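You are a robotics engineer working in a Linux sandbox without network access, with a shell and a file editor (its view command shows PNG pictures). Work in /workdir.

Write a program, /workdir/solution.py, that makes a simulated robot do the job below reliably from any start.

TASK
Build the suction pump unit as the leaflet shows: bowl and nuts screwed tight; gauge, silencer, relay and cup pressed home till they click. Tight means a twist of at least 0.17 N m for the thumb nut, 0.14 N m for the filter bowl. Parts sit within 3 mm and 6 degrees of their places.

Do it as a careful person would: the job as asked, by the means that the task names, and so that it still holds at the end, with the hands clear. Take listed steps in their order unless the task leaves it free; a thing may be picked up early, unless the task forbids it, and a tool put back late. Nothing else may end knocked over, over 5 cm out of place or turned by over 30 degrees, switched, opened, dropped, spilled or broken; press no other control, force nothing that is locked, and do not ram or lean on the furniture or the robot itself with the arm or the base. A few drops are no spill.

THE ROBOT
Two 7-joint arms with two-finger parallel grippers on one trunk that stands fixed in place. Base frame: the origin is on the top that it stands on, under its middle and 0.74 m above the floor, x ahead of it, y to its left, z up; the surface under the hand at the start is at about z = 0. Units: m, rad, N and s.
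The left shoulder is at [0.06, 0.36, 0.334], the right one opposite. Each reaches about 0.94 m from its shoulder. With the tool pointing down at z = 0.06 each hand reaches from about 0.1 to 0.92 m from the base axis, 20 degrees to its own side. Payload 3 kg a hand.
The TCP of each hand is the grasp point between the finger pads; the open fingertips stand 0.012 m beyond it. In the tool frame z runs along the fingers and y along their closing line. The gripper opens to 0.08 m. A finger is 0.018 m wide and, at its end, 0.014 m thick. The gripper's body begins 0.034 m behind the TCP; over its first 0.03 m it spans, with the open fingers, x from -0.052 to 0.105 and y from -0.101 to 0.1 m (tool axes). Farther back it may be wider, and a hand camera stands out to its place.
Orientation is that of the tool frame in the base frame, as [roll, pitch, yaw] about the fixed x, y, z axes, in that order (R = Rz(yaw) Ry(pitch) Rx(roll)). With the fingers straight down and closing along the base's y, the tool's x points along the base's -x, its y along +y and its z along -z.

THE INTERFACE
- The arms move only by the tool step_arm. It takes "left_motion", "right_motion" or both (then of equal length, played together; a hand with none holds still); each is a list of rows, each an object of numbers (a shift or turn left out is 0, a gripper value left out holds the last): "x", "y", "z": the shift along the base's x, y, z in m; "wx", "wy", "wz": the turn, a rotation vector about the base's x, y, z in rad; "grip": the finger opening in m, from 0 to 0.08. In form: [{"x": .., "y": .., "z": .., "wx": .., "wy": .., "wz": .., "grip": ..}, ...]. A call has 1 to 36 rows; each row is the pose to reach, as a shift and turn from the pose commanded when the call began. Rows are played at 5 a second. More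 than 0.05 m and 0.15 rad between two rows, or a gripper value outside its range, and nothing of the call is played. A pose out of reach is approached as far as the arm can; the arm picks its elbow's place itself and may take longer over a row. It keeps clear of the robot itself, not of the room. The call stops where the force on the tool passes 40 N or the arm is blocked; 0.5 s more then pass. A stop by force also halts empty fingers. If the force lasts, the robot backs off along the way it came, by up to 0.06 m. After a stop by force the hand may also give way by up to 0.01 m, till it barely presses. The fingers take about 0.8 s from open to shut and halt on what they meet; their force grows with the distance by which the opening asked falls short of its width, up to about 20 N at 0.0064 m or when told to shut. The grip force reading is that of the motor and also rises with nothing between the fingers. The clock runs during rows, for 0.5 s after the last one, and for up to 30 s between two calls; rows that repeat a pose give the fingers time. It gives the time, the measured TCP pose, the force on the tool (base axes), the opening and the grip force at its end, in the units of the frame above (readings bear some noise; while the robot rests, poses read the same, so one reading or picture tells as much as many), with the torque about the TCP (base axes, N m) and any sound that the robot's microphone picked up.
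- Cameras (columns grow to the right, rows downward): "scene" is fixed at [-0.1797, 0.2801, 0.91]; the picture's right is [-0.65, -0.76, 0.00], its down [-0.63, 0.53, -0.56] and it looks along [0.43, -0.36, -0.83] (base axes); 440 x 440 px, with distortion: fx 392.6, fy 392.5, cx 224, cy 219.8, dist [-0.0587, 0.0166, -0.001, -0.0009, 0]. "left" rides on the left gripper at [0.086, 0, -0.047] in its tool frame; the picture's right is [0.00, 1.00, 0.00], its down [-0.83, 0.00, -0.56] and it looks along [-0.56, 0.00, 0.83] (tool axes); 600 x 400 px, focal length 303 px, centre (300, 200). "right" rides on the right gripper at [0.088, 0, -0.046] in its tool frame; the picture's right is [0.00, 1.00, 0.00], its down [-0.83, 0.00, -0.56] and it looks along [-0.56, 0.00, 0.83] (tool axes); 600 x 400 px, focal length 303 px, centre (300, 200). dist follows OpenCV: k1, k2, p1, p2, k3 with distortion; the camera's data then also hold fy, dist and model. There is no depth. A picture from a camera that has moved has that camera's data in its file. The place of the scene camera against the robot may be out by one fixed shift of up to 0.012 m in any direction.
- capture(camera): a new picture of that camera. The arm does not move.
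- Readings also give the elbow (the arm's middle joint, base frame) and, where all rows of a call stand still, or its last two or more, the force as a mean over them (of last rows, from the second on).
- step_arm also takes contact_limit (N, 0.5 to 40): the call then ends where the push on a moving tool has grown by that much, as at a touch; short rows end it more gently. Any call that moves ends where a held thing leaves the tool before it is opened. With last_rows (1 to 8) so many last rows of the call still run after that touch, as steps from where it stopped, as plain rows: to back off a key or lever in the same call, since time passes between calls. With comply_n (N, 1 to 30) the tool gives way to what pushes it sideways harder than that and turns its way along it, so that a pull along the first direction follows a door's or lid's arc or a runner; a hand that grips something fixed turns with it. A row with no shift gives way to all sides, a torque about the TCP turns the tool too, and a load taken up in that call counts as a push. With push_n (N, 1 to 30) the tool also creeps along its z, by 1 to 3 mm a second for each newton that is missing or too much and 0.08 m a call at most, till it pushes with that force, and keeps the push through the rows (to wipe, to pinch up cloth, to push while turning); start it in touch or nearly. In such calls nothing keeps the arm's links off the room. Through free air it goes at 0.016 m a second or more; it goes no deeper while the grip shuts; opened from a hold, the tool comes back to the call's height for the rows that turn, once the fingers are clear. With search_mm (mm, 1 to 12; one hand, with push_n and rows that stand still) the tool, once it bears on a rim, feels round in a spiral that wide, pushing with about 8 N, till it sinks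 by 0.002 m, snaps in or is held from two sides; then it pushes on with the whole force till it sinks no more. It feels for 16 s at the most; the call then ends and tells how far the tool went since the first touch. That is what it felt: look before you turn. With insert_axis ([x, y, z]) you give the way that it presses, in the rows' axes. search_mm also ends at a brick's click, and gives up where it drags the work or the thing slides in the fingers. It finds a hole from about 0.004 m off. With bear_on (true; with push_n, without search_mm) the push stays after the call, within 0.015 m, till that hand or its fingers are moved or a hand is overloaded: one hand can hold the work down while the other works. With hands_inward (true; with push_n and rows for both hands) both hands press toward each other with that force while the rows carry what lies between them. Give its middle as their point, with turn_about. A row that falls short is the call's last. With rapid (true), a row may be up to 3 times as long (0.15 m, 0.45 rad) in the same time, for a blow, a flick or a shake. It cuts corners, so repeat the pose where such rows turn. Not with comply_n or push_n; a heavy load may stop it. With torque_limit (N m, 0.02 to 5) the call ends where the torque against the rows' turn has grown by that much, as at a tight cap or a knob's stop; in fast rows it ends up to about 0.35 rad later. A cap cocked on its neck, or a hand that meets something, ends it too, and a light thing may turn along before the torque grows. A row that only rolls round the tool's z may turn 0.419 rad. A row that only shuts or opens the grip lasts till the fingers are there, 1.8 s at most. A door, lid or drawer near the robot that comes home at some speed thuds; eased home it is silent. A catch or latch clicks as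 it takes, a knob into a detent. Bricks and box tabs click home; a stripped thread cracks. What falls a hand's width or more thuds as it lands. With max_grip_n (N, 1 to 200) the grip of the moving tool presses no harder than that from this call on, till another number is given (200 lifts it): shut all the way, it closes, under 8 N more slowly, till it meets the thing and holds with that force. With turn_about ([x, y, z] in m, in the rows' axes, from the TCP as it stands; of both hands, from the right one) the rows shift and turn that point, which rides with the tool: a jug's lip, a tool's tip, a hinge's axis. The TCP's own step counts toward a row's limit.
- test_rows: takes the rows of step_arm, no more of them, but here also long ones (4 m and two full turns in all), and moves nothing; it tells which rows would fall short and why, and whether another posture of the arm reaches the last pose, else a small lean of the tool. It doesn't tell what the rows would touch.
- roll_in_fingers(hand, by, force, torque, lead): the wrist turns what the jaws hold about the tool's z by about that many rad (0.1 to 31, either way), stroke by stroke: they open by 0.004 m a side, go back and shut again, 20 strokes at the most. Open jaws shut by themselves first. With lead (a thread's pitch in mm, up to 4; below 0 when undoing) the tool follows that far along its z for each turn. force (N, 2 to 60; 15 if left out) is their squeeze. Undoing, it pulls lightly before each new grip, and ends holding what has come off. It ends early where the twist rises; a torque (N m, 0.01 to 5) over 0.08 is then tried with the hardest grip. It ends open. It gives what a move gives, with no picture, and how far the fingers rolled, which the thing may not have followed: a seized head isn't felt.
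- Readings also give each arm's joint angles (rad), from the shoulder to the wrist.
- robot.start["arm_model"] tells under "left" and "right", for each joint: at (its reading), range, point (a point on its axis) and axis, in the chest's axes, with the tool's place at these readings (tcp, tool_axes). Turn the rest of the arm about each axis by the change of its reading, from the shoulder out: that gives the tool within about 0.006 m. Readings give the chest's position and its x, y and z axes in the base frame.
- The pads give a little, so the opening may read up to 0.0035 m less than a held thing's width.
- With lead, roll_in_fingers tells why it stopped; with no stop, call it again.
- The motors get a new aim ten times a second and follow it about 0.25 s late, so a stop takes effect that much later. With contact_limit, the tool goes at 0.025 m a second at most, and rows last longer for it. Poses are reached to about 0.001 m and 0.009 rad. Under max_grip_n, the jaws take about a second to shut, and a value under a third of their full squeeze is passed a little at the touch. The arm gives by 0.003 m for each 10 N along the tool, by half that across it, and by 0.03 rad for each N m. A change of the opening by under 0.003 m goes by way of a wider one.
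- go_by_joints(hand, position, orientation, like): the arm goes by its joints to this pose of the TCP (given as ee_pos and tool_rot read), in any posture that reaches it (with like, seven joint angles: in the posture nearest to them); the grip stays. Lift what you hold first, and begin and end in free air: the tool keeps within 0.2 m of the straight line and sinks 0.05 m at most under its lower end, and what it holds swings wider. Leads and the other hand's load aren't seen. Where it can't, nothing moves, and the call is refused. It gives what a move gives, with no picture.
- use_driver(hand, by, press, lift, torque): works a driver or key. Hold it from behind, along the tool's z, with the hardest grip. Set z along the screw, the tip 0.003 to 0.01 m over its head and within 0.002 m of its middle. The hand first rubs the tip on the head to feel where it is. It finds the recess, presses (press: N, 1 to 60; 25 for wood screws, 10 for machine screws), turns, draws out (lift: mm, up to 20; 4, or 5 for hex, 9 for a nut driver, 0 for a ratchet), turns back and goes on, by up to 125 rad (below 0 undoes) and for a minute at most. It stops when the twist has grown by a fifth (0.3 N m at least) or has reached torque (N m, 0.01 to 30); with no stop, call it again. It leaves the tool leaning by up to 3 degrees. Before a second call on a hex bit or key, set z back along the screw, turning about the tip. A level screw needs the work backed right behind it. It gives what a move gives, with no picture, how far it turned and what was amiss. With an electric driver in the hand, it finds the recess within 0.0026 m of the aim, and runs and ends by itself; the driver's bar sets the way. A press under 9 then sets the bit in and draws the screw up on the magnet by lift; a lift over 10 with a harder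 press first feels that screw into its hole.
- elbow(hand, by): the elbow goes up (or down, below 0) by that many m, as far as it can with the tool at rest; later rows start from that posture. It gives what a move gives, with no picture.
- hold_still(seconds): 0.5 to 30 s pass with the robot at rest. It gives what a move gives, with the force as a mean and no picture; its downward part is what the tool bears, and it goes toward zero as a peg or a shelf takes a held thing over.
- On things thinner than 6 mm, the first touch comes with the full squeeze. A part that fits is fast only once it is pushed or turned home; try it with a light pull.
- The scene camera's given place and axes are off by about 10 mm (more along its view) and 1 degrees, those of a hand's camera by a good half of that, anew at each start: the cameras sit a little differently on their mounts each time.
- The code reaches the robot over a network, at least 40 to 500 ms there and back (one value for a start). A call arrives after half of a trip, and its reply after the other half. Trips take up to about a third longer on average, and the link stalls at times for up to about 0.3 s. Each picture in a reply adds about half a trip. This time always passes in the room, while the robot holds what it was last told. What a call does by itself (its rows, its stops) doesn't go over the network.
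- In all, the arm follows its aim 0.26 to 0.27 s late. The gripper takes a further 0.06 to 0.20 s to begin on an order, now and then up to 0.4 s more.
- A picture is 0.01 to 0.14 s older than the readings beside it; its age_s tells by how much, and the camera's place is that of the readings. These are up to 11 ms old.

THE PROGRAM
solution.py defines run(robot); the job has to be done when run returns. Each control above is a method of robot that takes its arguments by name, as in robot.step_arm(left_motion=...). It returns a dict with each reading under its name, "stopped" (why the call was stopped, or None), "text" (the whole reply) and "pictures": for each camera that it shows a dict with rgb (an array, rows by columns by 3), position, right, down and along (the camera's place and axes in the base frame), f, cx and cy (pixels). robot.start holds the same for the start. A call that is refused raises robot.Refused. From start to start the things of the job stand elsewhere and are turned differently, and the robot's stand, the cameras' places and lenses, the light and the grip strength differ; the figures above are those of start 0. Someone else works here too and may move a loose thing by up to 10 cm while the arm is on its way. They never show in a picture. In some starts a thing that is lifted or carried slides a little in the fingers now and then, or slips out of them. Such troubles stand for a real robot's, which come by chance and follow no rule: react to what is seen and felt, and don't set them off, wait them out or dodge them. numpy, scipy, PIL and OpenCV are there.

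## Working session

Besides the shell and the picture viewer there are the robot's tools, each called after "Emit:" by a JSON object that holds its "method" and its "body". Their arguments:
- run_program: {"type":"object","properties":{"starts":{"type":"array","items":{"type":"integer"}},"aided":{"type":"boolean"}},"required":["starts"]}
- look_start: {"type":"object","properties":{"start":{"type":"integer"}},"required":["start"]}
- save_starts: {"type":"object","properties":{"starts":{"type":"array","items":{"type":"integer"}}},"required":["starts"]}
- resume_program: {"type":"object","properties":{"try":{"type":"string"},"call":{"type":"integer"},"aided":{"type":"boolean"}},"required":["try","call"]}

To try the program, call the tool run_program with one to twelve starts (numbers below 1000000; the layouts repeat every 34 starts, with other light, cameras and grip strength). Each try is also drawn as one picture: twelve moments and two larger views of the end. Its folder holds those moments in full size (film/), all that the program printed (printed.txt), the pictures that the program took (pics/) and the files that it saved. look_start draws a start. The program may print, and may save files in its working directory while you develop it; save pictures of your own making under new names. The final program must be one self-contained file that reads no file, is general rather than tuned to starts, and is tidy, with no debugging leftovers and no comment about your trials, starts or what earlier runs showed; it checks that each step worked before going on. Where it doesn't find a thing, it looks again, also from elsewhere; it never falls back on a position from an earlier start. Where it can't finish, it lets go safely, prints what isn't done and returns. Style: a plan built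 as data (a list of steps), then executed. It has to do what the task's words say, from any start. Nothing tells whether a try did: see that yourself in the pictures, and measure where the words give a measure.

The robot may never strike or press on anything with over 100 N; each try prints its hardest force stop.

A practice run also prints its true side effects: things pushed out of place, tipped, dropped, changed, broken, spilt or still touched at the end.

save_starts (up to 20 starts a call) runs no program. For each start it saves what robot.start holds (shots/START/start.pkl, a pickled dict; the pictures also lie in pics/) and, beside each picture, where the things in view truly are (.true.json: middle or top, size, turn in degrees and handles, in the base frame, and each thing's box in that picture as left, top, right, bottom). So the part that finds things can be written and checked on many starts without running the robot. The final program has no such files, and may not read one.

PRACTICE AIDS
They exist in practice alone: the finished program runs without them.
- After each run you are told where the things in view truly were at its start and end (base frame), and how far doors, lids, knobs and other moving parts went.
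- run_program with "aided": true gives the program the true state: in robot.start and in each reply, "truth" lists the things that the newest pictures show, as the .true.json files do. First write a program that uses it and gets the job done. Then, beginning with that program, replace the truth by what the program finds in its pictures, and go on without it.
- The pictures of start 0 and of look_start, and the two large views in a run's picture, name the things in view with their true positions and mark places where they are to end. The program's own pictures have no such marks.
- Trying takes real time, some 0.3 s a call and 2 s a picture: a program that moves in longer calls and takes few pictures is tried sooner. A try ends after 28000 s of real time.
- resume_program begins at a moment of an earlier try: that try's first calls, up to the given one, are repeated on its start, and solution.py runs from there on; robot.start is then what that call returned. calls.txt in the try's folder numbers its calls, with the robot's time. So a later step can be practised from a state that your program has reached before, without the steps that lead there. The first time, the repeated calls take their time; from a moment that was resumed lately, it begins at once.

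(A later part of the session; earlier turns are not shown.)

```bash
cd /workdir && cat src_old8/d4_room.py; cat src/x_log.py
```

```text
# ---------------------------------------------------------------- finding the large things

def locate(thing, views, low, high, step=0.04, allowed=None):
    """Where on the table a large thing stands, between two corners of (x, y, yaw), searched from coarse to fine."""
    steps = np.array([step, step, step / thing.shape.radius])
    cells = lattice(*[np.arange(a, b + s / 2, s) for a, b, s in zip(low, high, steps)])
    if allowed:
        cells = cells[allowed(np.c_[cells[:, :2], np.zeros(len(cells))])]
    while True:
        poses = frame(turn(2, cells[:, 2]), np.c_[cells[:, :2], np.zeros(len(cells))])
        evidence = np.zeros(len(cells))
        for view in views:
            uv = view.project(apply(poses, [thing.shape.middle])[:, 0])
            near = np.flatnonzero((np.abs(uv - view.centre) < view.centre + 80).all(1))
            for part in np.array_split(near, len(near) // 1000 + 1) if len(near) else ():
                paint, edges, clear = scan(view, thing.shape, poses[part], thinning=3 if steps[0] > 0.008 else 1)
                evidence[part] += (paint + clear / 2 + min(1.5, 0.008 / steps[0]) * (edges - 0.2) - 0.6)[:, 0]
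        if steps[0] < 0.003:
            return thing.at(poses[evidence.argmax()])
        best, steps = cells[np.argsort(-evidence)[:int(8 + 1500 * steps[0])]], steps / 2
        cells = np.unique((best[:, None] + lattice(*[(-1, 0, 1)] * 3) * steps).reshape(-1, 3).round(6), axis=0)


def agreement(thing, views, occluders=(), skip=0):
    """The share of a thing's edges in view that the pictures show where they should be, but for its first solids."""
    matches = [Match(view, thing, 2, occluders, pitch=5) for view in views]
    hits = np.hstack([(m.weight * np.exp(-m.miss ** 2 / 2))[thing.shape.owner[m.edges] >= skip] for m in matches])
    return hits.sum() / (len(hits) + 20)


def either_way(board, views, occluders):
    """A board fitted to the pictures as it lies and turned by half a turn, whichever shows its fixtures better."""
    options = [fit(board.at(board.pose @ spin(angle)), views, (6, 4, 3, 2), FLAT, occluders) for angle in (0, np.pi)]
    return max(options, key=lambda option: agreement(option, views, occluders, skip=1))


def relocate(thing, views, reach, swivel):
    """A large thing sought near its pose, so far to either side and so far turned."""
    place = np.r_[thing.pose[:2, 3], np.arctan2(thing.pose[1, 0], thing.pose[0, 0])]
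    margin = np.array([reach, reach, swivel])
    return locate(thing, views, place - margin, place + margin, reach / 3)


def anchor(views):
    """Ties a camera to its hand by the pads, which stay sharp in a blend of its pictures while all else blurs."""
    last, half = views[-1], views[-1].opening / 2 / MM
    blend = np.mean([view.rgb for view in views], 0)
    view = View({**last.picture, 'rgb': blend}, last.camera, last.tool, last.opening)
    view.hands, light = [], np.log(cv2.GaussianBlur(blend.mean(2), (0, 0), 1.5) + 20)
    pads = Thing('pads', Shape(*[block(17.5, 9.15, -5.6, 9.23, 'dark', (0, s * (half + 4.575)))
                                 for s in (1, -1)]), view.tool)
    points, directions, _ = outline(view, pads, pitch=4)
    normal = across(view, apply(pads.pose, points), directions @ pads.pose[:3, :3].T)[1]
    offsets = lattice(ticks(0.018, 0.001), ticks(0.018, 0.001), ticks(0.018, 0.003)) @ view.pose[:3, :3].T
    rim, inside = (view.project(apply(pads.pose, p) + offsets[:, None]) for p in (points, pads.shape.skin[::4]))
    steps = np.abs(sample(light, rim + 2 * normal) - sample(light, rim - 2 * normal)).clip(0, 0.5)
    pose = shift(offsets[(steps.mean(1) - 0.3 * sample(light, inside).mean(1)).argmax()]) @ pads.pose
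    pads = fit(pads.at(pose), [view], (4, 3, 2, 2), prior=(pose, [1, 1, 1, 0.03, 0.03, 0.03], np.eye(3)))
    view.camera.anchor = Match(view, pads, 1.5)
    view.camera.mount = inv(view.tool) @ shift(view.tool[:3, 3] - pads.pose[:3, 3]) @ view.pose


def calibrate(guesses, views, overviews):
    """The chassis's pose, found together with the mounts of the cameras from pictures all round it."""
    def alone(guess, view):
        thing = fit(relocate(guess, [view], 0.036, 0.12), [view], (8, 6, 5, 4, 3, 2, 2))
        return agreement(thing, [view]), thing

    cameras = list({view.camera: None for view in views})
    for camera in cameras:
        anchor([view for view in overviews + views if view.camera is camera])
    chassis = max(guesses, key=lambda guess: sum(alone(guess, view)[0] for view in views[:2]))
    matches = [Match(view, thing, 2) for view in views for score, thing in [alone(chassis, view)] if score > 0.4]
    for reach in (50, 50, 20, 10, 5, 2):
        for match in matches + [camera.anchor for camera in cameras]:
            match.reach = reach
        chassis = solve(chassis, matches, FLAT, cameras)
    chassis = fit(chassis, views, (5, 4, 4, 3, 3, 2), FLAT, cameras=cameras)
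    return fit(chassis, views + overviews, (4, 3, 3, 2, 2, 1.5, 1.5), FLAT, cameras=cameras)


def wall_foot(views):
    """The y of the line where the side wall meets the table, or None if the pictures show no such line."""
    xs, ys = np.arange(0.0, 0.5, 0.006), np.arange(-1.3, -0.46, 0.001)
    points = lattice(xs, ys, [0])
    strength, count = np.zeros(len(ys)), np.full(len(ys), 1e-6)
    for view in views:
        light = np.log(sample(view.fine, view.project(points)).sum(1) + 5000.0).reshape(len(xs), -1)
        fall = cv2.GaussianBlur(-np.gradient(light, axis=1), (0, 0), 1.5)
        seen = view.shows(points, (FEET,)).reshape(len(xs), -1)
        rows = seen.sum(0) > 0.6 * len(xs)
        strength[rows] += np.nanpercentile(np.where(seen, -fall, np.nan)[:, rows], 25, axis=0)
        count[rows] += 1
    strength /= count
    return ys[strength.argmax()] if strength.max() > 0.005 else None




# ================================================================ development logging (not in the final file)
import pickle, time, functools, traceback
np.set_printoptions(precision=3, suppress=True, linewidth=200)
DEV = dict(depth=0, truth=[], n=0, clock=0, file=None, states=[], shots=[], bench=None)


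def log(*a):
    if DEV['file'] is None:
        DEV['file'] = open('log.txt', 'w')
    print('%3d %4.0f %3.0f' % (DEV['n'], DEV['clock'], time.process_time()), ' ' * DEV['depth'], *a, file=DEV['file'], flush=True)


def mm(v, d=1):
    return '[' + ' '.join('%.*f' % (d, x * 1e3) for x in np.ravel(v)) + ']'


def versus(thing):
    name = {'chassis': 'pump chassis'}.get(thing.name, thing.name)
    true = [t for t in DEV['truth'] if t['name'] == name and 'centre' in t]
    if not true:
        return ''
    t = min(true, key=lambda t: norm(np.array(t['centre']) - thing.centre))
    return ' err' + mm(thing.centre - t['centre']) + (' T%d' % t['tilt'] if abs(t['tilt'] - np.degrees(angle_between(thing.axis, UP))) > 2.5 else '')


def show(x):
    if isinstance(x, Thing):
        return '<%s %s t%.0f y%.0f%s>' % (x.name, mm(x.centre, 0), np.degrees(angle_between(x.axis, UP)), np.degrees(np.arctan2(x.pose[1, 0], x.pose[0, 0])), versus(x))
    if isinstance(x, Grasp):
        return 'g%d/%.1f/w%.0f' % (round(np.degrees(x.slant)), x.pose[2, 3] * 1e3, x.width * 1e3)
    if isinstance(x, Approach):
        return '%s:%s t%.0f c%.1f' % (x.hand[0], show(x.grasp), np.degrees(angle_between(x.tools[0][:3, 2], -UP)), x.cost)
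    if isinstance(x, Meeting):
        return 'pass>%s c%.1f' % (show(x.grasp), x.cost)
    if isinstance(x, Step):
        return x.part
    if isinstance(x, Hold):
        return 'hold %s %s' % (x.hand, show(x.grasp))
    if isinstance(x, View):
        return 'view#%s' % getattr(x, 'number', '')
    if isinstance(x, (list, tuple)):
        return '(' + ', '.join(map(show, x[:4])) + ')'
    if isinstance(x, np.ndarray):
        return mm(x[:3, 3]) if x.shape == (4, 4) else str(x) if x.size < 8 else 'array'
    if isinstance(x, (float, np.floating)):
        return '%.4g' % x
    return str(x)[:50]


def state(tag):
    b = DEV['bench']
    pack = lambda t: (t.name, t.pose.copy())
    DEV['states'].append(dict(
        tag=tag, n=DEV['n'], wall=b.wall, furniture=[pack(t) for t in b.furniture], chassis=b.chassis and b.chassis.pose.copy(),
        back=b.furniture[-1].shape.corners[:, 0].min(),
        boards=[(t.shape is LARGE_BOARD, t.pose.copy()) for t in b.boards], fitted=[pack(t) for t in b.fitted],
        leads=[(*pack(t), s) for t, s in b.leads.items()], held=b.held and (b.held.hand, b.held.name, b.held.grasp.pose.copy(), b.held.grasp.width),
        cameras={h: (c.mount.copy(), list(c.greys)) for h, c in b.cameras.items()}, shunned={h: list(v) for h, v in b.shunned.items()},
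        reading={k: v for k, v in b.body.reading.items() if k not in ('pictures', 'text', 'arm_model')}, truth=DEV['truth'], limits=b.body.limits))
    pickle.dump(DEV['states'], open('states.pkl', 'wb'))


def watch(owner, name, before=False, quiet=False, snapshot=False):
    inner = getattr(owner, name) if owner else globals()[name]

    @functools.wraps(inner)
    def outer(*a, **k):
        args = ' '.join(map(show, a[1:] if owner else a[:1]))
        if snapshot:
            state(name + ' ' + args)
        if before:
            log(name, args)
        DEV['depth'] += before
        try:
            r = inner(*a, **k)
        except Trouble as e:
            DEV['depth'] -= before
            log('!!' if not getattr(e, 'told', 0) else '..', name, '' if before else args, e)
            e.told = 1
            raise
        DEV['depth'] -= before
        if not quiet and (r is not None or not before):
            log('=' if before else name + ' ' + args + ' =', show(r))
        return r
    setattr(owner, name, outer) if owner else globals().__setitem__(name, outer)


def logged_call(self, control, **k):
    DEV['n'] += 1
    if DEV['clock'] > DEV.get('limit', 2700):
        raise SystemExit('out of practice time')
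    try:
        r = plain_call(self, control, **k)
    except Trouble as e:
        DEV['n'] -= 1
        log('REFUSED', str(e)[:260], np.round(k.get('like', 0), 2))
        raise
    DEV['clock'] = r.get('clock', DEV['clock'])
    if r.get('truth'):
        DEV['truth'] = r['truth']
    if control == 'test_rows':
        if 'fall short' in r['text']:
            log('TEST', r['text'][:300].replace('\n', ' '))
        return r
    if control == 'capture':
        return r
    hand = k.get('hand') or [x for x in k if x.endswith('_motion')][0][:-7]
    notes = [l[:200] for l in r['text'].split('\n') if not l.startswith(('left_', 'right_', 'clock', 'chest', 'truth', '{', '[', ' ', 'stops so', 'head pan', 'hardest', 'stopped in')) and 'joints allow' not in l and l]
    rows = k.get(hand + '_motion')
    if control == 'go_by_joints' and norm((forward(hand, self.joints(hand)) - forward(hand, np.array(k['like']) * JOINT_SIGNS[hand] + JOINT_OFFSETS))[:, :3, 3]).max() > 0.03:
        log('DEVIATED', np.round(np.array(r[hand + '_joint angles']) - k['like'], 2), np.round(k['like'], 2))
    what = control if not rows else 'wind%d' % len(rows) if 'torque_limit' in k else 'grope' if 'search_mm' in k else 'grip %.1f' % (rows[-1]['grip'] * 1e3) if 'x' not in rows[-1] else 'rows%d %s lim%s' % (len(rows), mm([rows[-1].get(c, 0) for c in 'xyz']), k.get('contact_limit', '-'))
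    if control != 'go_by_joints' or notes or r['stopped']:
        log('   .', hand[0], what, '>', mm(r[hand + '_ee_pos']), 'F', np.round(r[hand + '_force']), 'o%.1f' % (r[hand + '_opening'] * 1e3), 'g%.0f' % r[hand + '_grasp_force'],
            ('STOP ' + r['stopped'][:110]) if r['stopped'] else '', notes or '', 'q7 %.2f' % self.joints(hand)[6] if control == 'roll_in_fingers' or 'torque_limit' in k else '')
    return r


plain_call, Body.call = Body.call, logged_call
plain_snap, plain_init = Bench.snap, Bench.__init__


def logged_snap(self, hand):
    view = plain_snap(self, hand)
    view.number = DEV['n']
    DEV['shots'].append(dict(n=DEV['n'], hand=hand, tool=view.tool, opening=view.opening, truth=DEV['truth']))
    pickle.dump(DEV['shots'], open('shots.pkl', 'wb'))
    return view


def logged_init(self, *a):
    plain_init(self, *a)
    DEV['bench'] = self


Bench.snap, Bench.__init__ = logged_snap, logged_init
for name in ('survey', 'find_chassis', 'examine'):
    watch(Bench, name, before=True)
watch(Bench, 'find', before=True, snapshot=True)
for name in ('look', 'refit_chassis'):
    watch(Bench, name)
watch(Bench, 'travel', quiet=True)
watch(Planner, 'best', snapshot=True)
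watch(Planner, 'screwing')
watch(Planner, 'snatching')
for name in ('carry_out', 'make_room', 'coax', 'pick', 'hand_over', 'set_down', 'insert', 'measure', 'press', 'screw'):
    watch(Fitter, name, before=True, snapshot=name in ('measure',))
for name in ('close_on', 'withdraw', 'feel'):
    watch(Fitter, name, quiet=name != 'close_on')
watch(Fitter, 'regard', snapshot=True)
for name in ('study', 'wall_foot'):
    watch(None, name)
plain_survey, plain_regard, plain_measure = Bench.survey, Fitter.regard, Fitter.measure


def logged_survey(self):
    plain_survey(self)
    log('WALL %.3f' % self.wall, show(self.chassis), *map(show, self.furniture[:2] + self.boards))
    for t in self.loose():
        log('  lead %.2f' % self.leads[t], show(t))
    log('  missing', self.missing(), 'spare', len(self.leads) - len(self.loose()))
    state('surveyed')


def logged_regard(self, views):
    before = self.held_part()
    r = plain_regard(self, views)
    log('  in hand was', show(before), 'now', show(self.held_part()))
    return r


def logged_measure(self, step, hand, *a):
    plain_measure(self, step, hand, *a)
    log('  SITS at %.1f' % (self.placed.pose[2, 3] / MM), show(self.placed.at(self.bench.chassis.pose @ self.placed.pose)), show(self.bench.chassis))


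Bench.survey, Fitter.regard, Fitter.measure = logged_survey, logged_regard, logged_measure
plain_run = run


def run(robot):
    try:
        plain_run(robot)
    except SystemExit:
        log('TIME LIMIT')
    except Exception:
        log(traceback.format_exc())
        print('CRASH')
    finally:
        log('END')
```

```bash
cd /workdir && cat src_old8/f_bench.py
```

```text
# ---------------------------------------------------------------- what is known about the bench

HEADINGS = np.arange(12) * np.pi / 6
FAINT = 0.2


def fence(*solids):
    return Thing('fence', Shape(*solids, spacing=1))


# Routes keep above LOW_ZONE. Until the room has been measured, they also keep out of the zones where it might be.
LOW_ZONE = fence(slab(-200, 800, -1400, 700, 0, 50))
UNKNOWN_ZONES = fence(
    slab(-200, 800, -1400, 700, 0, 110), slab(700, 900, -1400, 900, 0, 1500),
    Solid(slab(450, 900, -1400, 400, 0, 0).lower, slab(650, 900, -1400, 400, 0, 320).upper, 'grey'))


def overlap(a, b):
    return min(a.distance(b.centre), b.distance(a.centre)) < 0.003


def behind_balls(eye, points, balls, radii):
    """Whether any of some balls lies between an eye and each point."""
    rays = points - eye
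    along = np.clip(rays @ (balls - eye).T / (rays * rays).sum(1)[:, None], 0, 1)
    return (norm(eye + along[..., None] * rays[:, None] - balls) < radii).any(1)


class Bench:
    """The room and the work as the cameras have shown them, and the ways to move and look among them."""

    def __init__(self, body, kit):
        self.body, self.kit, self.held = body, Counter(kit), None
        self.cameras = {h: Camera(h, inv(body.pose(h)) @ given_pose(body.reading['pictures'][h])) for h in HANDS}
        self.shunned, self.trails = ({hand: [] for hand in HANDS} for _ in range(2))
        self.wall, self.furniture, self.screens = -0.52, [UNKNOWN_ZONES], [FEET, POLE]
        self.chassis, self.boards, self.cables, self.fitted = None, [], [], []
        self.leads, self.last_seen = {}, {}

    # ---- the model

    def unfitted(self):
        """How many parts of each kind must be lying about."""
        return self.kit - Counter(part.name for part in self.fitted + [self.held] if part)

    def loose(self):
        """The likeliest reading of the leads: no two parts in one place, and no more of a kind than there are."""
        kept, left = [], self.unfitted()
        for lead in sorted(self.leads, key=self.leads.get, reverse=True):
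            if left[lead.name] and not any(overlap(lead, other) for other in kept):
                kept.append(lead)
                left[lead.name] -= 1
        return kept

    def assembly(self, without=None):
        """The chassis and the parts fitted to it, whose poses are kept in its frame."""
        parts = [t.at(self.chassis.pose @ t.pose) for t in self.fitted if t is not without]
        return [self.chassis] + parts if self.chassis else []

    def things(self, without=None):
        return [t for t in self.assembly(without) + self.boards + self.cables + self.loose() if t is not without]

    def space(self, hand, things, other_q=None, transit=False):
        walls = ([fence(slab(-1000, 1000, -2000, self.wall / MM + 12 * transit, 0, 1500))]
                 + self.furniture + [LOW_ZONE] * transit)
        other_q = RESTS[OTHER[hand]][0] if other_q is None else other_q
        return Space(hand, self.body.limits[hand], walls, things, other_q, self.shunned[hand])

    def forget(self, thing):
        self.leads = {lead: score for lead, score in self.leads.items() if not overlap(lead, thing)}

    # ---- moving

    def travel(self, hand, postures):
        """Takes an arm through free air to the first of some postures that it can get to, and tells which."""
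        body, opening, trail = self.body, self.body.opening(hand), self.trails[hand]
        space = self.space(hand, self.things(), body.joints(OTHER[hand]), transit=True)
        load = self.held.grasp.load if self.held and self.held.hand == hand else None

        def slide_to(q):
            return np.abs(q - body.joints(hand)).max() < 0.01 or body.glide(hand, forward(hand, q)[7], 8)

        def advance(start, q):
            """A leg that the robot refuses is halved, and the tool slides along the short piece that stays refused."""
            if body.swing_to(hand, q):
                return norm((forward(hand, body.joints(hand)) - forward(hand, q))[:, :3, 3]).max() < 0.04
            if np.abs(q - start).max() > 0.3:
                return advance(start, (start + q) / 2) and advance((start + q) / 2, q)
            pose = forward(hand, q)[7]
            line = body.line_to(hand, pose)
            return space.allows(line) and np.abs(line[-1] - q).max() < 0.35 and body.reaches(hand, pose) and slide_to(q)

        def swing_to(q):
            trail.append(body.joints(hand))
            stops = waypoints(hand, trail[-1], q)
            if not (arrived := all(map(advance, stops, stops[1:]))):
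                self.shunned[hand].append(q)
            return arrived

        slide_to(space.roomier(body.joints(hand), opening, load))
        for k, q in enumerate(postures[:5]):
            goal = space.roomier(q, opening, load)
            for _ in range(2):
                if not (way := space.route(body.joints(hand), goal, opening, load, trail[-12:])):
                    break
                if all(map(swing_to, way)) and (goal is q or slide_to(q)):
                    return k
        self.shunned[hand] += list(postures[:5])
        raise Trouble(f'the {hand} arm found no way')

    def rest(self, hand):
        if np.abs(self.body.joints(hand) - RESTS[hand])[:, :6].max(1).min() > 0.1:
            self.travel(hand, RESTS[hand])
        self.trails[hand].clear()

    def park(self, hand):
        """Takes an arm to its rest, and the other one first if that is in the way."""
        try:
            self.rest(hand)
        except Trouble:
            self.rest(OTHER[hand])
            self.rest(hand)

    def free_spots(self, name):
        """Level spots with room all round for a part, other than where it was, the best first."""
        spots = lattice(np.arange(0.16, 0.52, 0.02), np.arange(self.wall + 0.12, 0.3, 0.02), [0.004])
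        spots = spots[norm((spots - self.last_seen[name])[:, :2]) > 0.05]
        ring = spots[:, None] + 0.035 * turn(2, HEADINGS)[:, 0]
        on_board = np.min([board.distance(ring) for board in self.boards], 0) < 0
        spots[:, 2] = BOARD_TOP * on_board[:, 0]
        raised = np.vstack([points[points[:, 2] > BOARD_TOP * (t in self.boards) + 0.002, :2]
                            for t in self.things() for points in [t.cloud()]])
        room = np.min([cKDTree(raised).query(spots[:, :2])[0], FEET.distance(spots) - 0.06]
                      + [t.distance(spots + 0.004 * UP) - 0.03 for t in self.screens], 0)
        remote = norm(spots - self.chassis.centre) + 2 * np.maximum(0, np.abs(spots[:, 1]) - 0.25)
        return spots[np.argsort(0.05 * remote + 0.05 * np.ptp(on_board * 1, axis=1) - np.minimum(room, 0.11))]

    # ---- looking

    def snap(self, hand):
        picture = self.body.call('capture', camera=hand)['pictures'][hand]
        other = self.holder() if self.held and self.held.hand != hand else ()
        return View(picture, self.cameras[hand], self.body.pose(hand), self.body.opening(hand), other)

    def look(self, target, distance, tilt, hands=None, headings=HEADINGS, unlike=(), cover=None):
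        """A picture of a point from about that far off and that far from plumb, or None if no camera gets there.

        It is taken from another side than the views in unlike, and shows as many of the points in cover as it can.
        """
        target = np.asarray(target, float)
        reach, heading, pitch, lean = lattice(distance * np.array([1, 1.25, 1.55]), headings,
                                              tilt + np.array([0, -0.25, 0.25, 0.5]), (0, 0.4, -0.4)).T
        rots = turn(2, heading) @ turn(0, lean) @ turn(1, np.arccos(MOUNT[2, 2]) - pitch) @ DOWN
        tools = frame(rots, target - reach[:, None] * (rots @ MOUNT[:3, 2]) - rots @ MOUNT[:3, 3])
        eyes = tools @ MOUNT
        costs = 2 * np.abs(angle_between(-eyes[:, :3, 2], UP) - tilt) + 8 * (reach - distance)
        for view in unlike:
            costs += np.interp(angle_between(eyes[:, :3, 2], view.pose[:3, 2]), (0, 0.25, 0.9), (6, 2, 0))
            costs += np.maximum(0, 1.2 - angle_between(eyes[:, :3, 0], view.pose[:3, 0]))
        if cover is not None:
            local = apply(inv(eyes), cover[norm(cover - target) < 0.35])
            costs -= 3 * (np.abs(local[..., :2]) < local[..., 2:] * [0.8, 0.5]).all(-1).mean(1)
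        near = [t for t in self.things() if t.distance(target) > 0.008] + self.holder()
        for thing, offset in product(self.screens + near, ((0.012, 0, 0), (-0.012, 0, 0), (0, 0.012, 0), (0, -0.012, 0))):
            costs += thing.hides(eyes[:, :3, 3], np.tile(target + offset, (len(eyes), 1)))
        for hand in hands or sorted(HANDS, key=lambda h: norm(BASES[h] - target) + 0.1 * (h == 'left')):
            space = self.space(hand, self.things(), self.body.joints(OTHER[hand]) if self.held else None, transit=True)
            usable = np.flatnonzero(space.hand_gap(tools, 0.08) > 0.02)
            usable = usable[np.argsort(costs[usable])[:150]]
            which, q = space.solutions(tools[usable], 0.2)
            prices = costs[usable][which] + 0.3 * np.abs(q - self.body.joints(hand)).max(1)
            prices[space.strain(q) > 4] = np.inf
            postures = [q for _, k, q in space.choices(which, q, prices, 10, 0.02)
                        if not self.behind_arm(hand, q, eyes[usable[k], :3, 3], target[None])[0]]
            try:
                if postures:
                    self.held or self.park(OTHER[hand])
                    self.travel(hand, postures)
                    return self.snap(hand)
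            except Trouble:
                continue
        return None

    def holder(self):
        """The hand that holds a part, if one does, as a thing that hides others."""
        hands = [self.held.hand] if self.held else []
        return [Thing('hand', hand_shape(round(self.body.opening(hand), 4)), self.body.pose(hand)) for hand in hands]

    def both_views(self, target):
        """Pictures of the held part: by its hand's camera and, if it can get there, by the other one from aslant."""
        hand = self.held.hand
        heading = np.arctan2(*self.body.pose(hand)[1::-1, 1])
        side = self.look(target, 0.21, 1.0, [OTHER[hand]], heading + np.radians([35, -35, 55, -55, 125, -125, 145, -145]))
        self.rest(OTHER[hand])
        return [self.snap(hand)] + [side] * bool(side)

    @staticmethod
    def behind_arm(hand, q, eye, points):
        upper = BALL_LINKS <= 4
        return behind_balls(eye, points, link_balls(hand, forward(hand, q))[upper], BALL_RADII[upper])

    def look_round(self, target, sights, hands=None):
        """Pictures of a point from different sides, one for each distance and tilt as far as they can be had."""
        views = []
        for distance, tilt in sights:
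            views += filter(None, [self.look(target, distance, tilt, hands, unlike=views)])
        return views

    def sweep(self, distance, tilt, least, near=None):
        """Pictures that cover the table, those near a point first, till no patch of so many unseen spots is left."""
        unseen = lattice(np.arange(-0.02, 0.6, 0.025), np.arange(self.wall + 0.02, 0.36, 0.025), [0.02])
        unseen = unseen[np.min([t.distance(unseen) for t in self.screens], 0) > 0.012]
        while len(unseen):
            crowd = (norm(unseen[:, None] - unseen) < 0.6 * distance).sum(1)
            if crowd.max() < least:
                return
            target = unseen[(crowd / (1 if near is None else 0.03 + norm(unseen - near))).argmax()]
            view, done = self.look(target, distance, tilt, cover=unseen), norm(unseen - target) < 0.06
            if view:
                seen = view.shows(unseen, self.screens, 30) & (norm(unseen - view.eye) < 1.4 * distance)
                for hand in HANDS:
                    seen &= ~self.behind_arm(hand, self.body.joints(hand), view.eye, unseen)
                done |= seen
                yield view
            unseen = unseen[~done]

    # ---- getting to know the bench

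    def survey(self):
        """Finds the room, the chassis, the boards and the parts, and calibrates the cameras on the chassis."""
        self.chassis, self.boards, self.leads = None, [], {}
        self.park('left')
        walls = [self.look((0.3, -0.6, 0), 0.45, 0.75, ['right'], [-QUARTER])]
        if walls[0] is None:
            raise Trouble('the side wall could not be looked at')
        self.wall = (wall_foot(walls) or self.wall - 0.025) + 0.025
        fronts = self.front_views(0.42)
        overviews = list(self.sweep(0.34, 0, 12))
        self.find_chassis(overviews)
        self.wall = wall_foot(walls + overviews) or self.wall
        self.find_furniture(fronts)
        self.find_boards(overviews)
        for view in overviews:
            self.notice(view, KINDS)

    def find_furniture(self, views):
        leaflet, panel = Thing('leaflet', LEAFLET), Thing('panel', PANEL)
        for distance in (0.5, 0.36, None):
            options = [[locate(leaflet, views, (0.54, y, -1.8), (0.72, y + 0.08, -1.35))
                        for y in self.wall + ticks(0.2, 0.1) + 0.4],
                       [locate(panel, views, (0.35, self.wall + 0.6, 0), (0.6, self.wall + 1.0, 0), 0.02)]]
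            leaflet, panel = (max((fit(t, views, (5, 4, 3, 2), FLAT) for t in kind), key=lambda t: agreement(t, views))
                              for kind in options)
            if min(agreement(leaflet, views), agreement(panel, views)) > 0.3:
                break
            if not distance:
                raise Trouble('the leaflet and the switch panel were not made out')
            views = self.front_views(distance) or views
        stand = Thing('stand', LEAFLET_STAND, leaflet.pose)
        back = max(0.7, apply(stand.pose, stand.shape.corners)[:, 0].max())
        self.furniture = [stand, panel, fence(slab(back / MM, 1200, -1400, 900, 0, 1500))]
        self.screens, self.cables = [FEET, POLE, stand, panel], [Thing('cables', CABLES, panel.pose)]

    def front_views(self, distance):
        return [view for y, hand in ((self.wall + 0.42, 'right'), (self.wall + 0.85, 'left'))
                if (view := self.look((0.5, y, 0), distance, 0.55, [hand, OTHER[hand]], [0, 0.4, -0.4]))]

    def find_chassis(self, views):
        rough = locate(Thing('chassis', CHASSIS), views, (0.1, self.wall + 0.1, -np.pi), (0.5, 0.25, np.pi))
        self.chassis = rough
        sights = ((0.24, 0.58), (0.24, 0.3), (0.16, 0.58), (0.18, 0.75))
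        close = [view for hand in HANDS for view in self.look_round(rough.centre - 0.02 * UP, sights, [hand])]
        if any(sum(view.camera is camera for view in close) < 2 for camera in self.cameras.values()):
            raise Trouble('the chassis could not be looked at with both cameras')
        options = [rough.at(rough.pose @ spin(angle)) for angle in (0, np.pi)]
        self.chassis = calibrate(options, close, views)
        if agreement(self.chassis, close) < 0.35:
            raise Trouble('the chassis was not made out')

    def find_boards(self, views):
        """Finds two patches of wood, and tells by their edges which is the small board and which the large."""
        taken, readings, score = [self.chassis], [], cache(partial(agreement, views=views, occluders=self.screens))
        for _ in range(2):
            rough = locate(Thing('board', SMALL_BOARD), views, (0.1, self.wall + 0.05, 0), (0.5, 0.3, np.pi),
                           allowed=lambda spots: np.min([t.distance(spots) for t in taken], 0) > 0.05)
            readings.append([max((fit(relocate(Thing('board', shape, rough.pose @ spin(angle)), views, 0.045, 0.15),
                                      views, (6, 4, 3, 2), FLAT, self.screens) for angle in (0, QUARTER)), key=score)
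                             for shape in (SMALL_BOARD, LARGE_BOARD)])
            taken.append(max(readings[-1], key=score))
        small, large = max(((a[0], b[1]) for a, b in (readings, readings[::-1])), key=lambda pair: sum(map(score, pair)))
        laden = either_way(Thing('board', LADEN_BOARD, large.pose), views, self.screens)
        self.boards = [either_way(small, views, self.screens), large.at(laden.pose)]

    # ---- finding the parts

    def notice(self, view, names, on_chassis=False):
        """Notes the parts of some kinds that a picture seems to show."""
        solid = self.screens + ([] if on_chassis else [self.chassis])

        def allowed(spots):
            inside = (spots[:, 0] > -0.1) & (spots[:, 0] < 0.7) & (spots[:, 1] > self.wall) & (spots[:, 1] < 0.5)
            seen = view.shows(spots, self.screens)
            return inside & seen & (np.min([t.distance(spots * [1, 1, 0.2]) for t in solid], 0) > 0)

        for name in names:
            for score, thing in sightings(view, name, allowed):
                rivals = [lead for lead in self.leads if lead.name == name and overlap(lead, thing)]
                if score > max([FAINT] + [self.leads[lead] for lead in rivals]) and not self.is_fixture(thing):
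                    self.leads = {lead: s for lead, s in self.leads.items() if lead not in rivals} | {thing: score}

    def is_fixture(self, thing):
        """Whether a supposed part is really a piece of the furniture or the chassis, or one of the parts fitted to it."""
        return (any(t.distance(thing.centre) < (0.015 if t.name == thing.name else 0) for t in self.assembly())
                or any(t.distance(thing.cloud()).min() < -0.01 for t in self.screens))

    def missing(self):
        return set(self.unfitted() - Counter(lead.name for lead in self.loose() if self.leads[lead] > 2 * FAINT))

    def examine(self, lead):
        """Looks closely at a lead from two sides, and corrects or drops it and the leads round it."""
        views, loose, studied, lost = self.look_round(lead.centre, [(0.16, 0.58)] * 2), self.loose(), [], set()
        self.last_seen.setdefault(lead.name, lead.centre)
        if len(views) < 2:
            del self.leads[lead]
            return []
        self.boards = [fit(board, views, (4, 3, 2), FLAT, self.things(board))
                       if board.distance(lead.centre) < 0.06 else board for board in self.boards]
        for old in [t for t in self.leads if norm(t.centre - lead.centre) < 0.13]:
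            occluders = self.screens + [t for t in self.things() if t.name in KINDS and not overlap(t, old)] + [self.chassis]
            if old is lead or all(view.shows(old.centre[None], occluders, 35)[0] for view in views):
                del self.leads[old]
                score, thing = study(old, views, occluders)
                if score > KINDS[old.name].sure:
                    self.leads[thing] = score + 0.15
                    studied += [thing] * (old is lead)
                elif old in loose + [lead]:
                    lost.add(old.name)
                    self.last_seen.setdefault(old.name, old.centre)
        self.last_seen.update({thing.name: thing.centre for thing in studied})
        for view in views:
            self.notice(view, lost | self.missing())
        return studied

    def follow_leads(self, name, tried):
        """Examines the two best leads of a kind at places not tried yet, and tells the part if one is borne out."""
        for _ in range(2):
            leads = [t for t in self.leads if t.name == name and all(norm(t.centre - spot) > 0.02 for spot in tried)]
            if not leads:
                return None
            lead = max([t for t in self.loose() if t in leads] or leads, key=self.leads.get)
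            tried.append(lead.centre)
            for thing in self.examine(lead):
                if thing in self.loose():
                    return thing
                self.leads.pop(thing, None)
        return None

    def find(self, name):
        """A loose part of a kind, seen closely just now. If no lead is borne out, the table is searched again."""
        if thing := self.follow_leads(name, []):
            return thing
        for distance, tilt in ((0.28, 0.1), (0.24, 0.55)):
            tried = []
            for view in self.sweep(distance, tilt, 1, self.last_seen.get(name)):
                self.notice(view, self.missing() | {name}, on_chassis=True)
                if thing := self.follow_leads(name, tried):
                    return thing
        raise Trouble(f'no {name} was found')

    def refit_chassis(self, views, occluders=()):
        """Corrects the chassis's pose from close pictures, and tells how far that moved it."""
        old, occluders = self.chassis, [*occluders, *self.assembly()[1:]]
        score = partial(agreement, views=views, occluders=occluders)
        options = [fit(old, views, reaches, FLAT, occluders) for reaches in ((3, 2, 1.5), (8, 6, 4, 3, 2, 1.5))]
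        if len(views) < 2 and score(old) > 0.7 * max(map(score, options)) > 0.3:
            return 0.0
        if max(map(score, options)) < 0.45:
            options += [fit(relocate(old, views, *span), views, (5, 3, 2, 1.5), FLAT, occluders)
                        for span in ((0.015, 0.1), (0.1, 0.4))]
        if score(new := max(options, key=score)) < 0.25:
            raise Trouble('the chassis is not where it was')
        self.chassis = new
        return norm(new.cloud() - old.cloud()).max()
```

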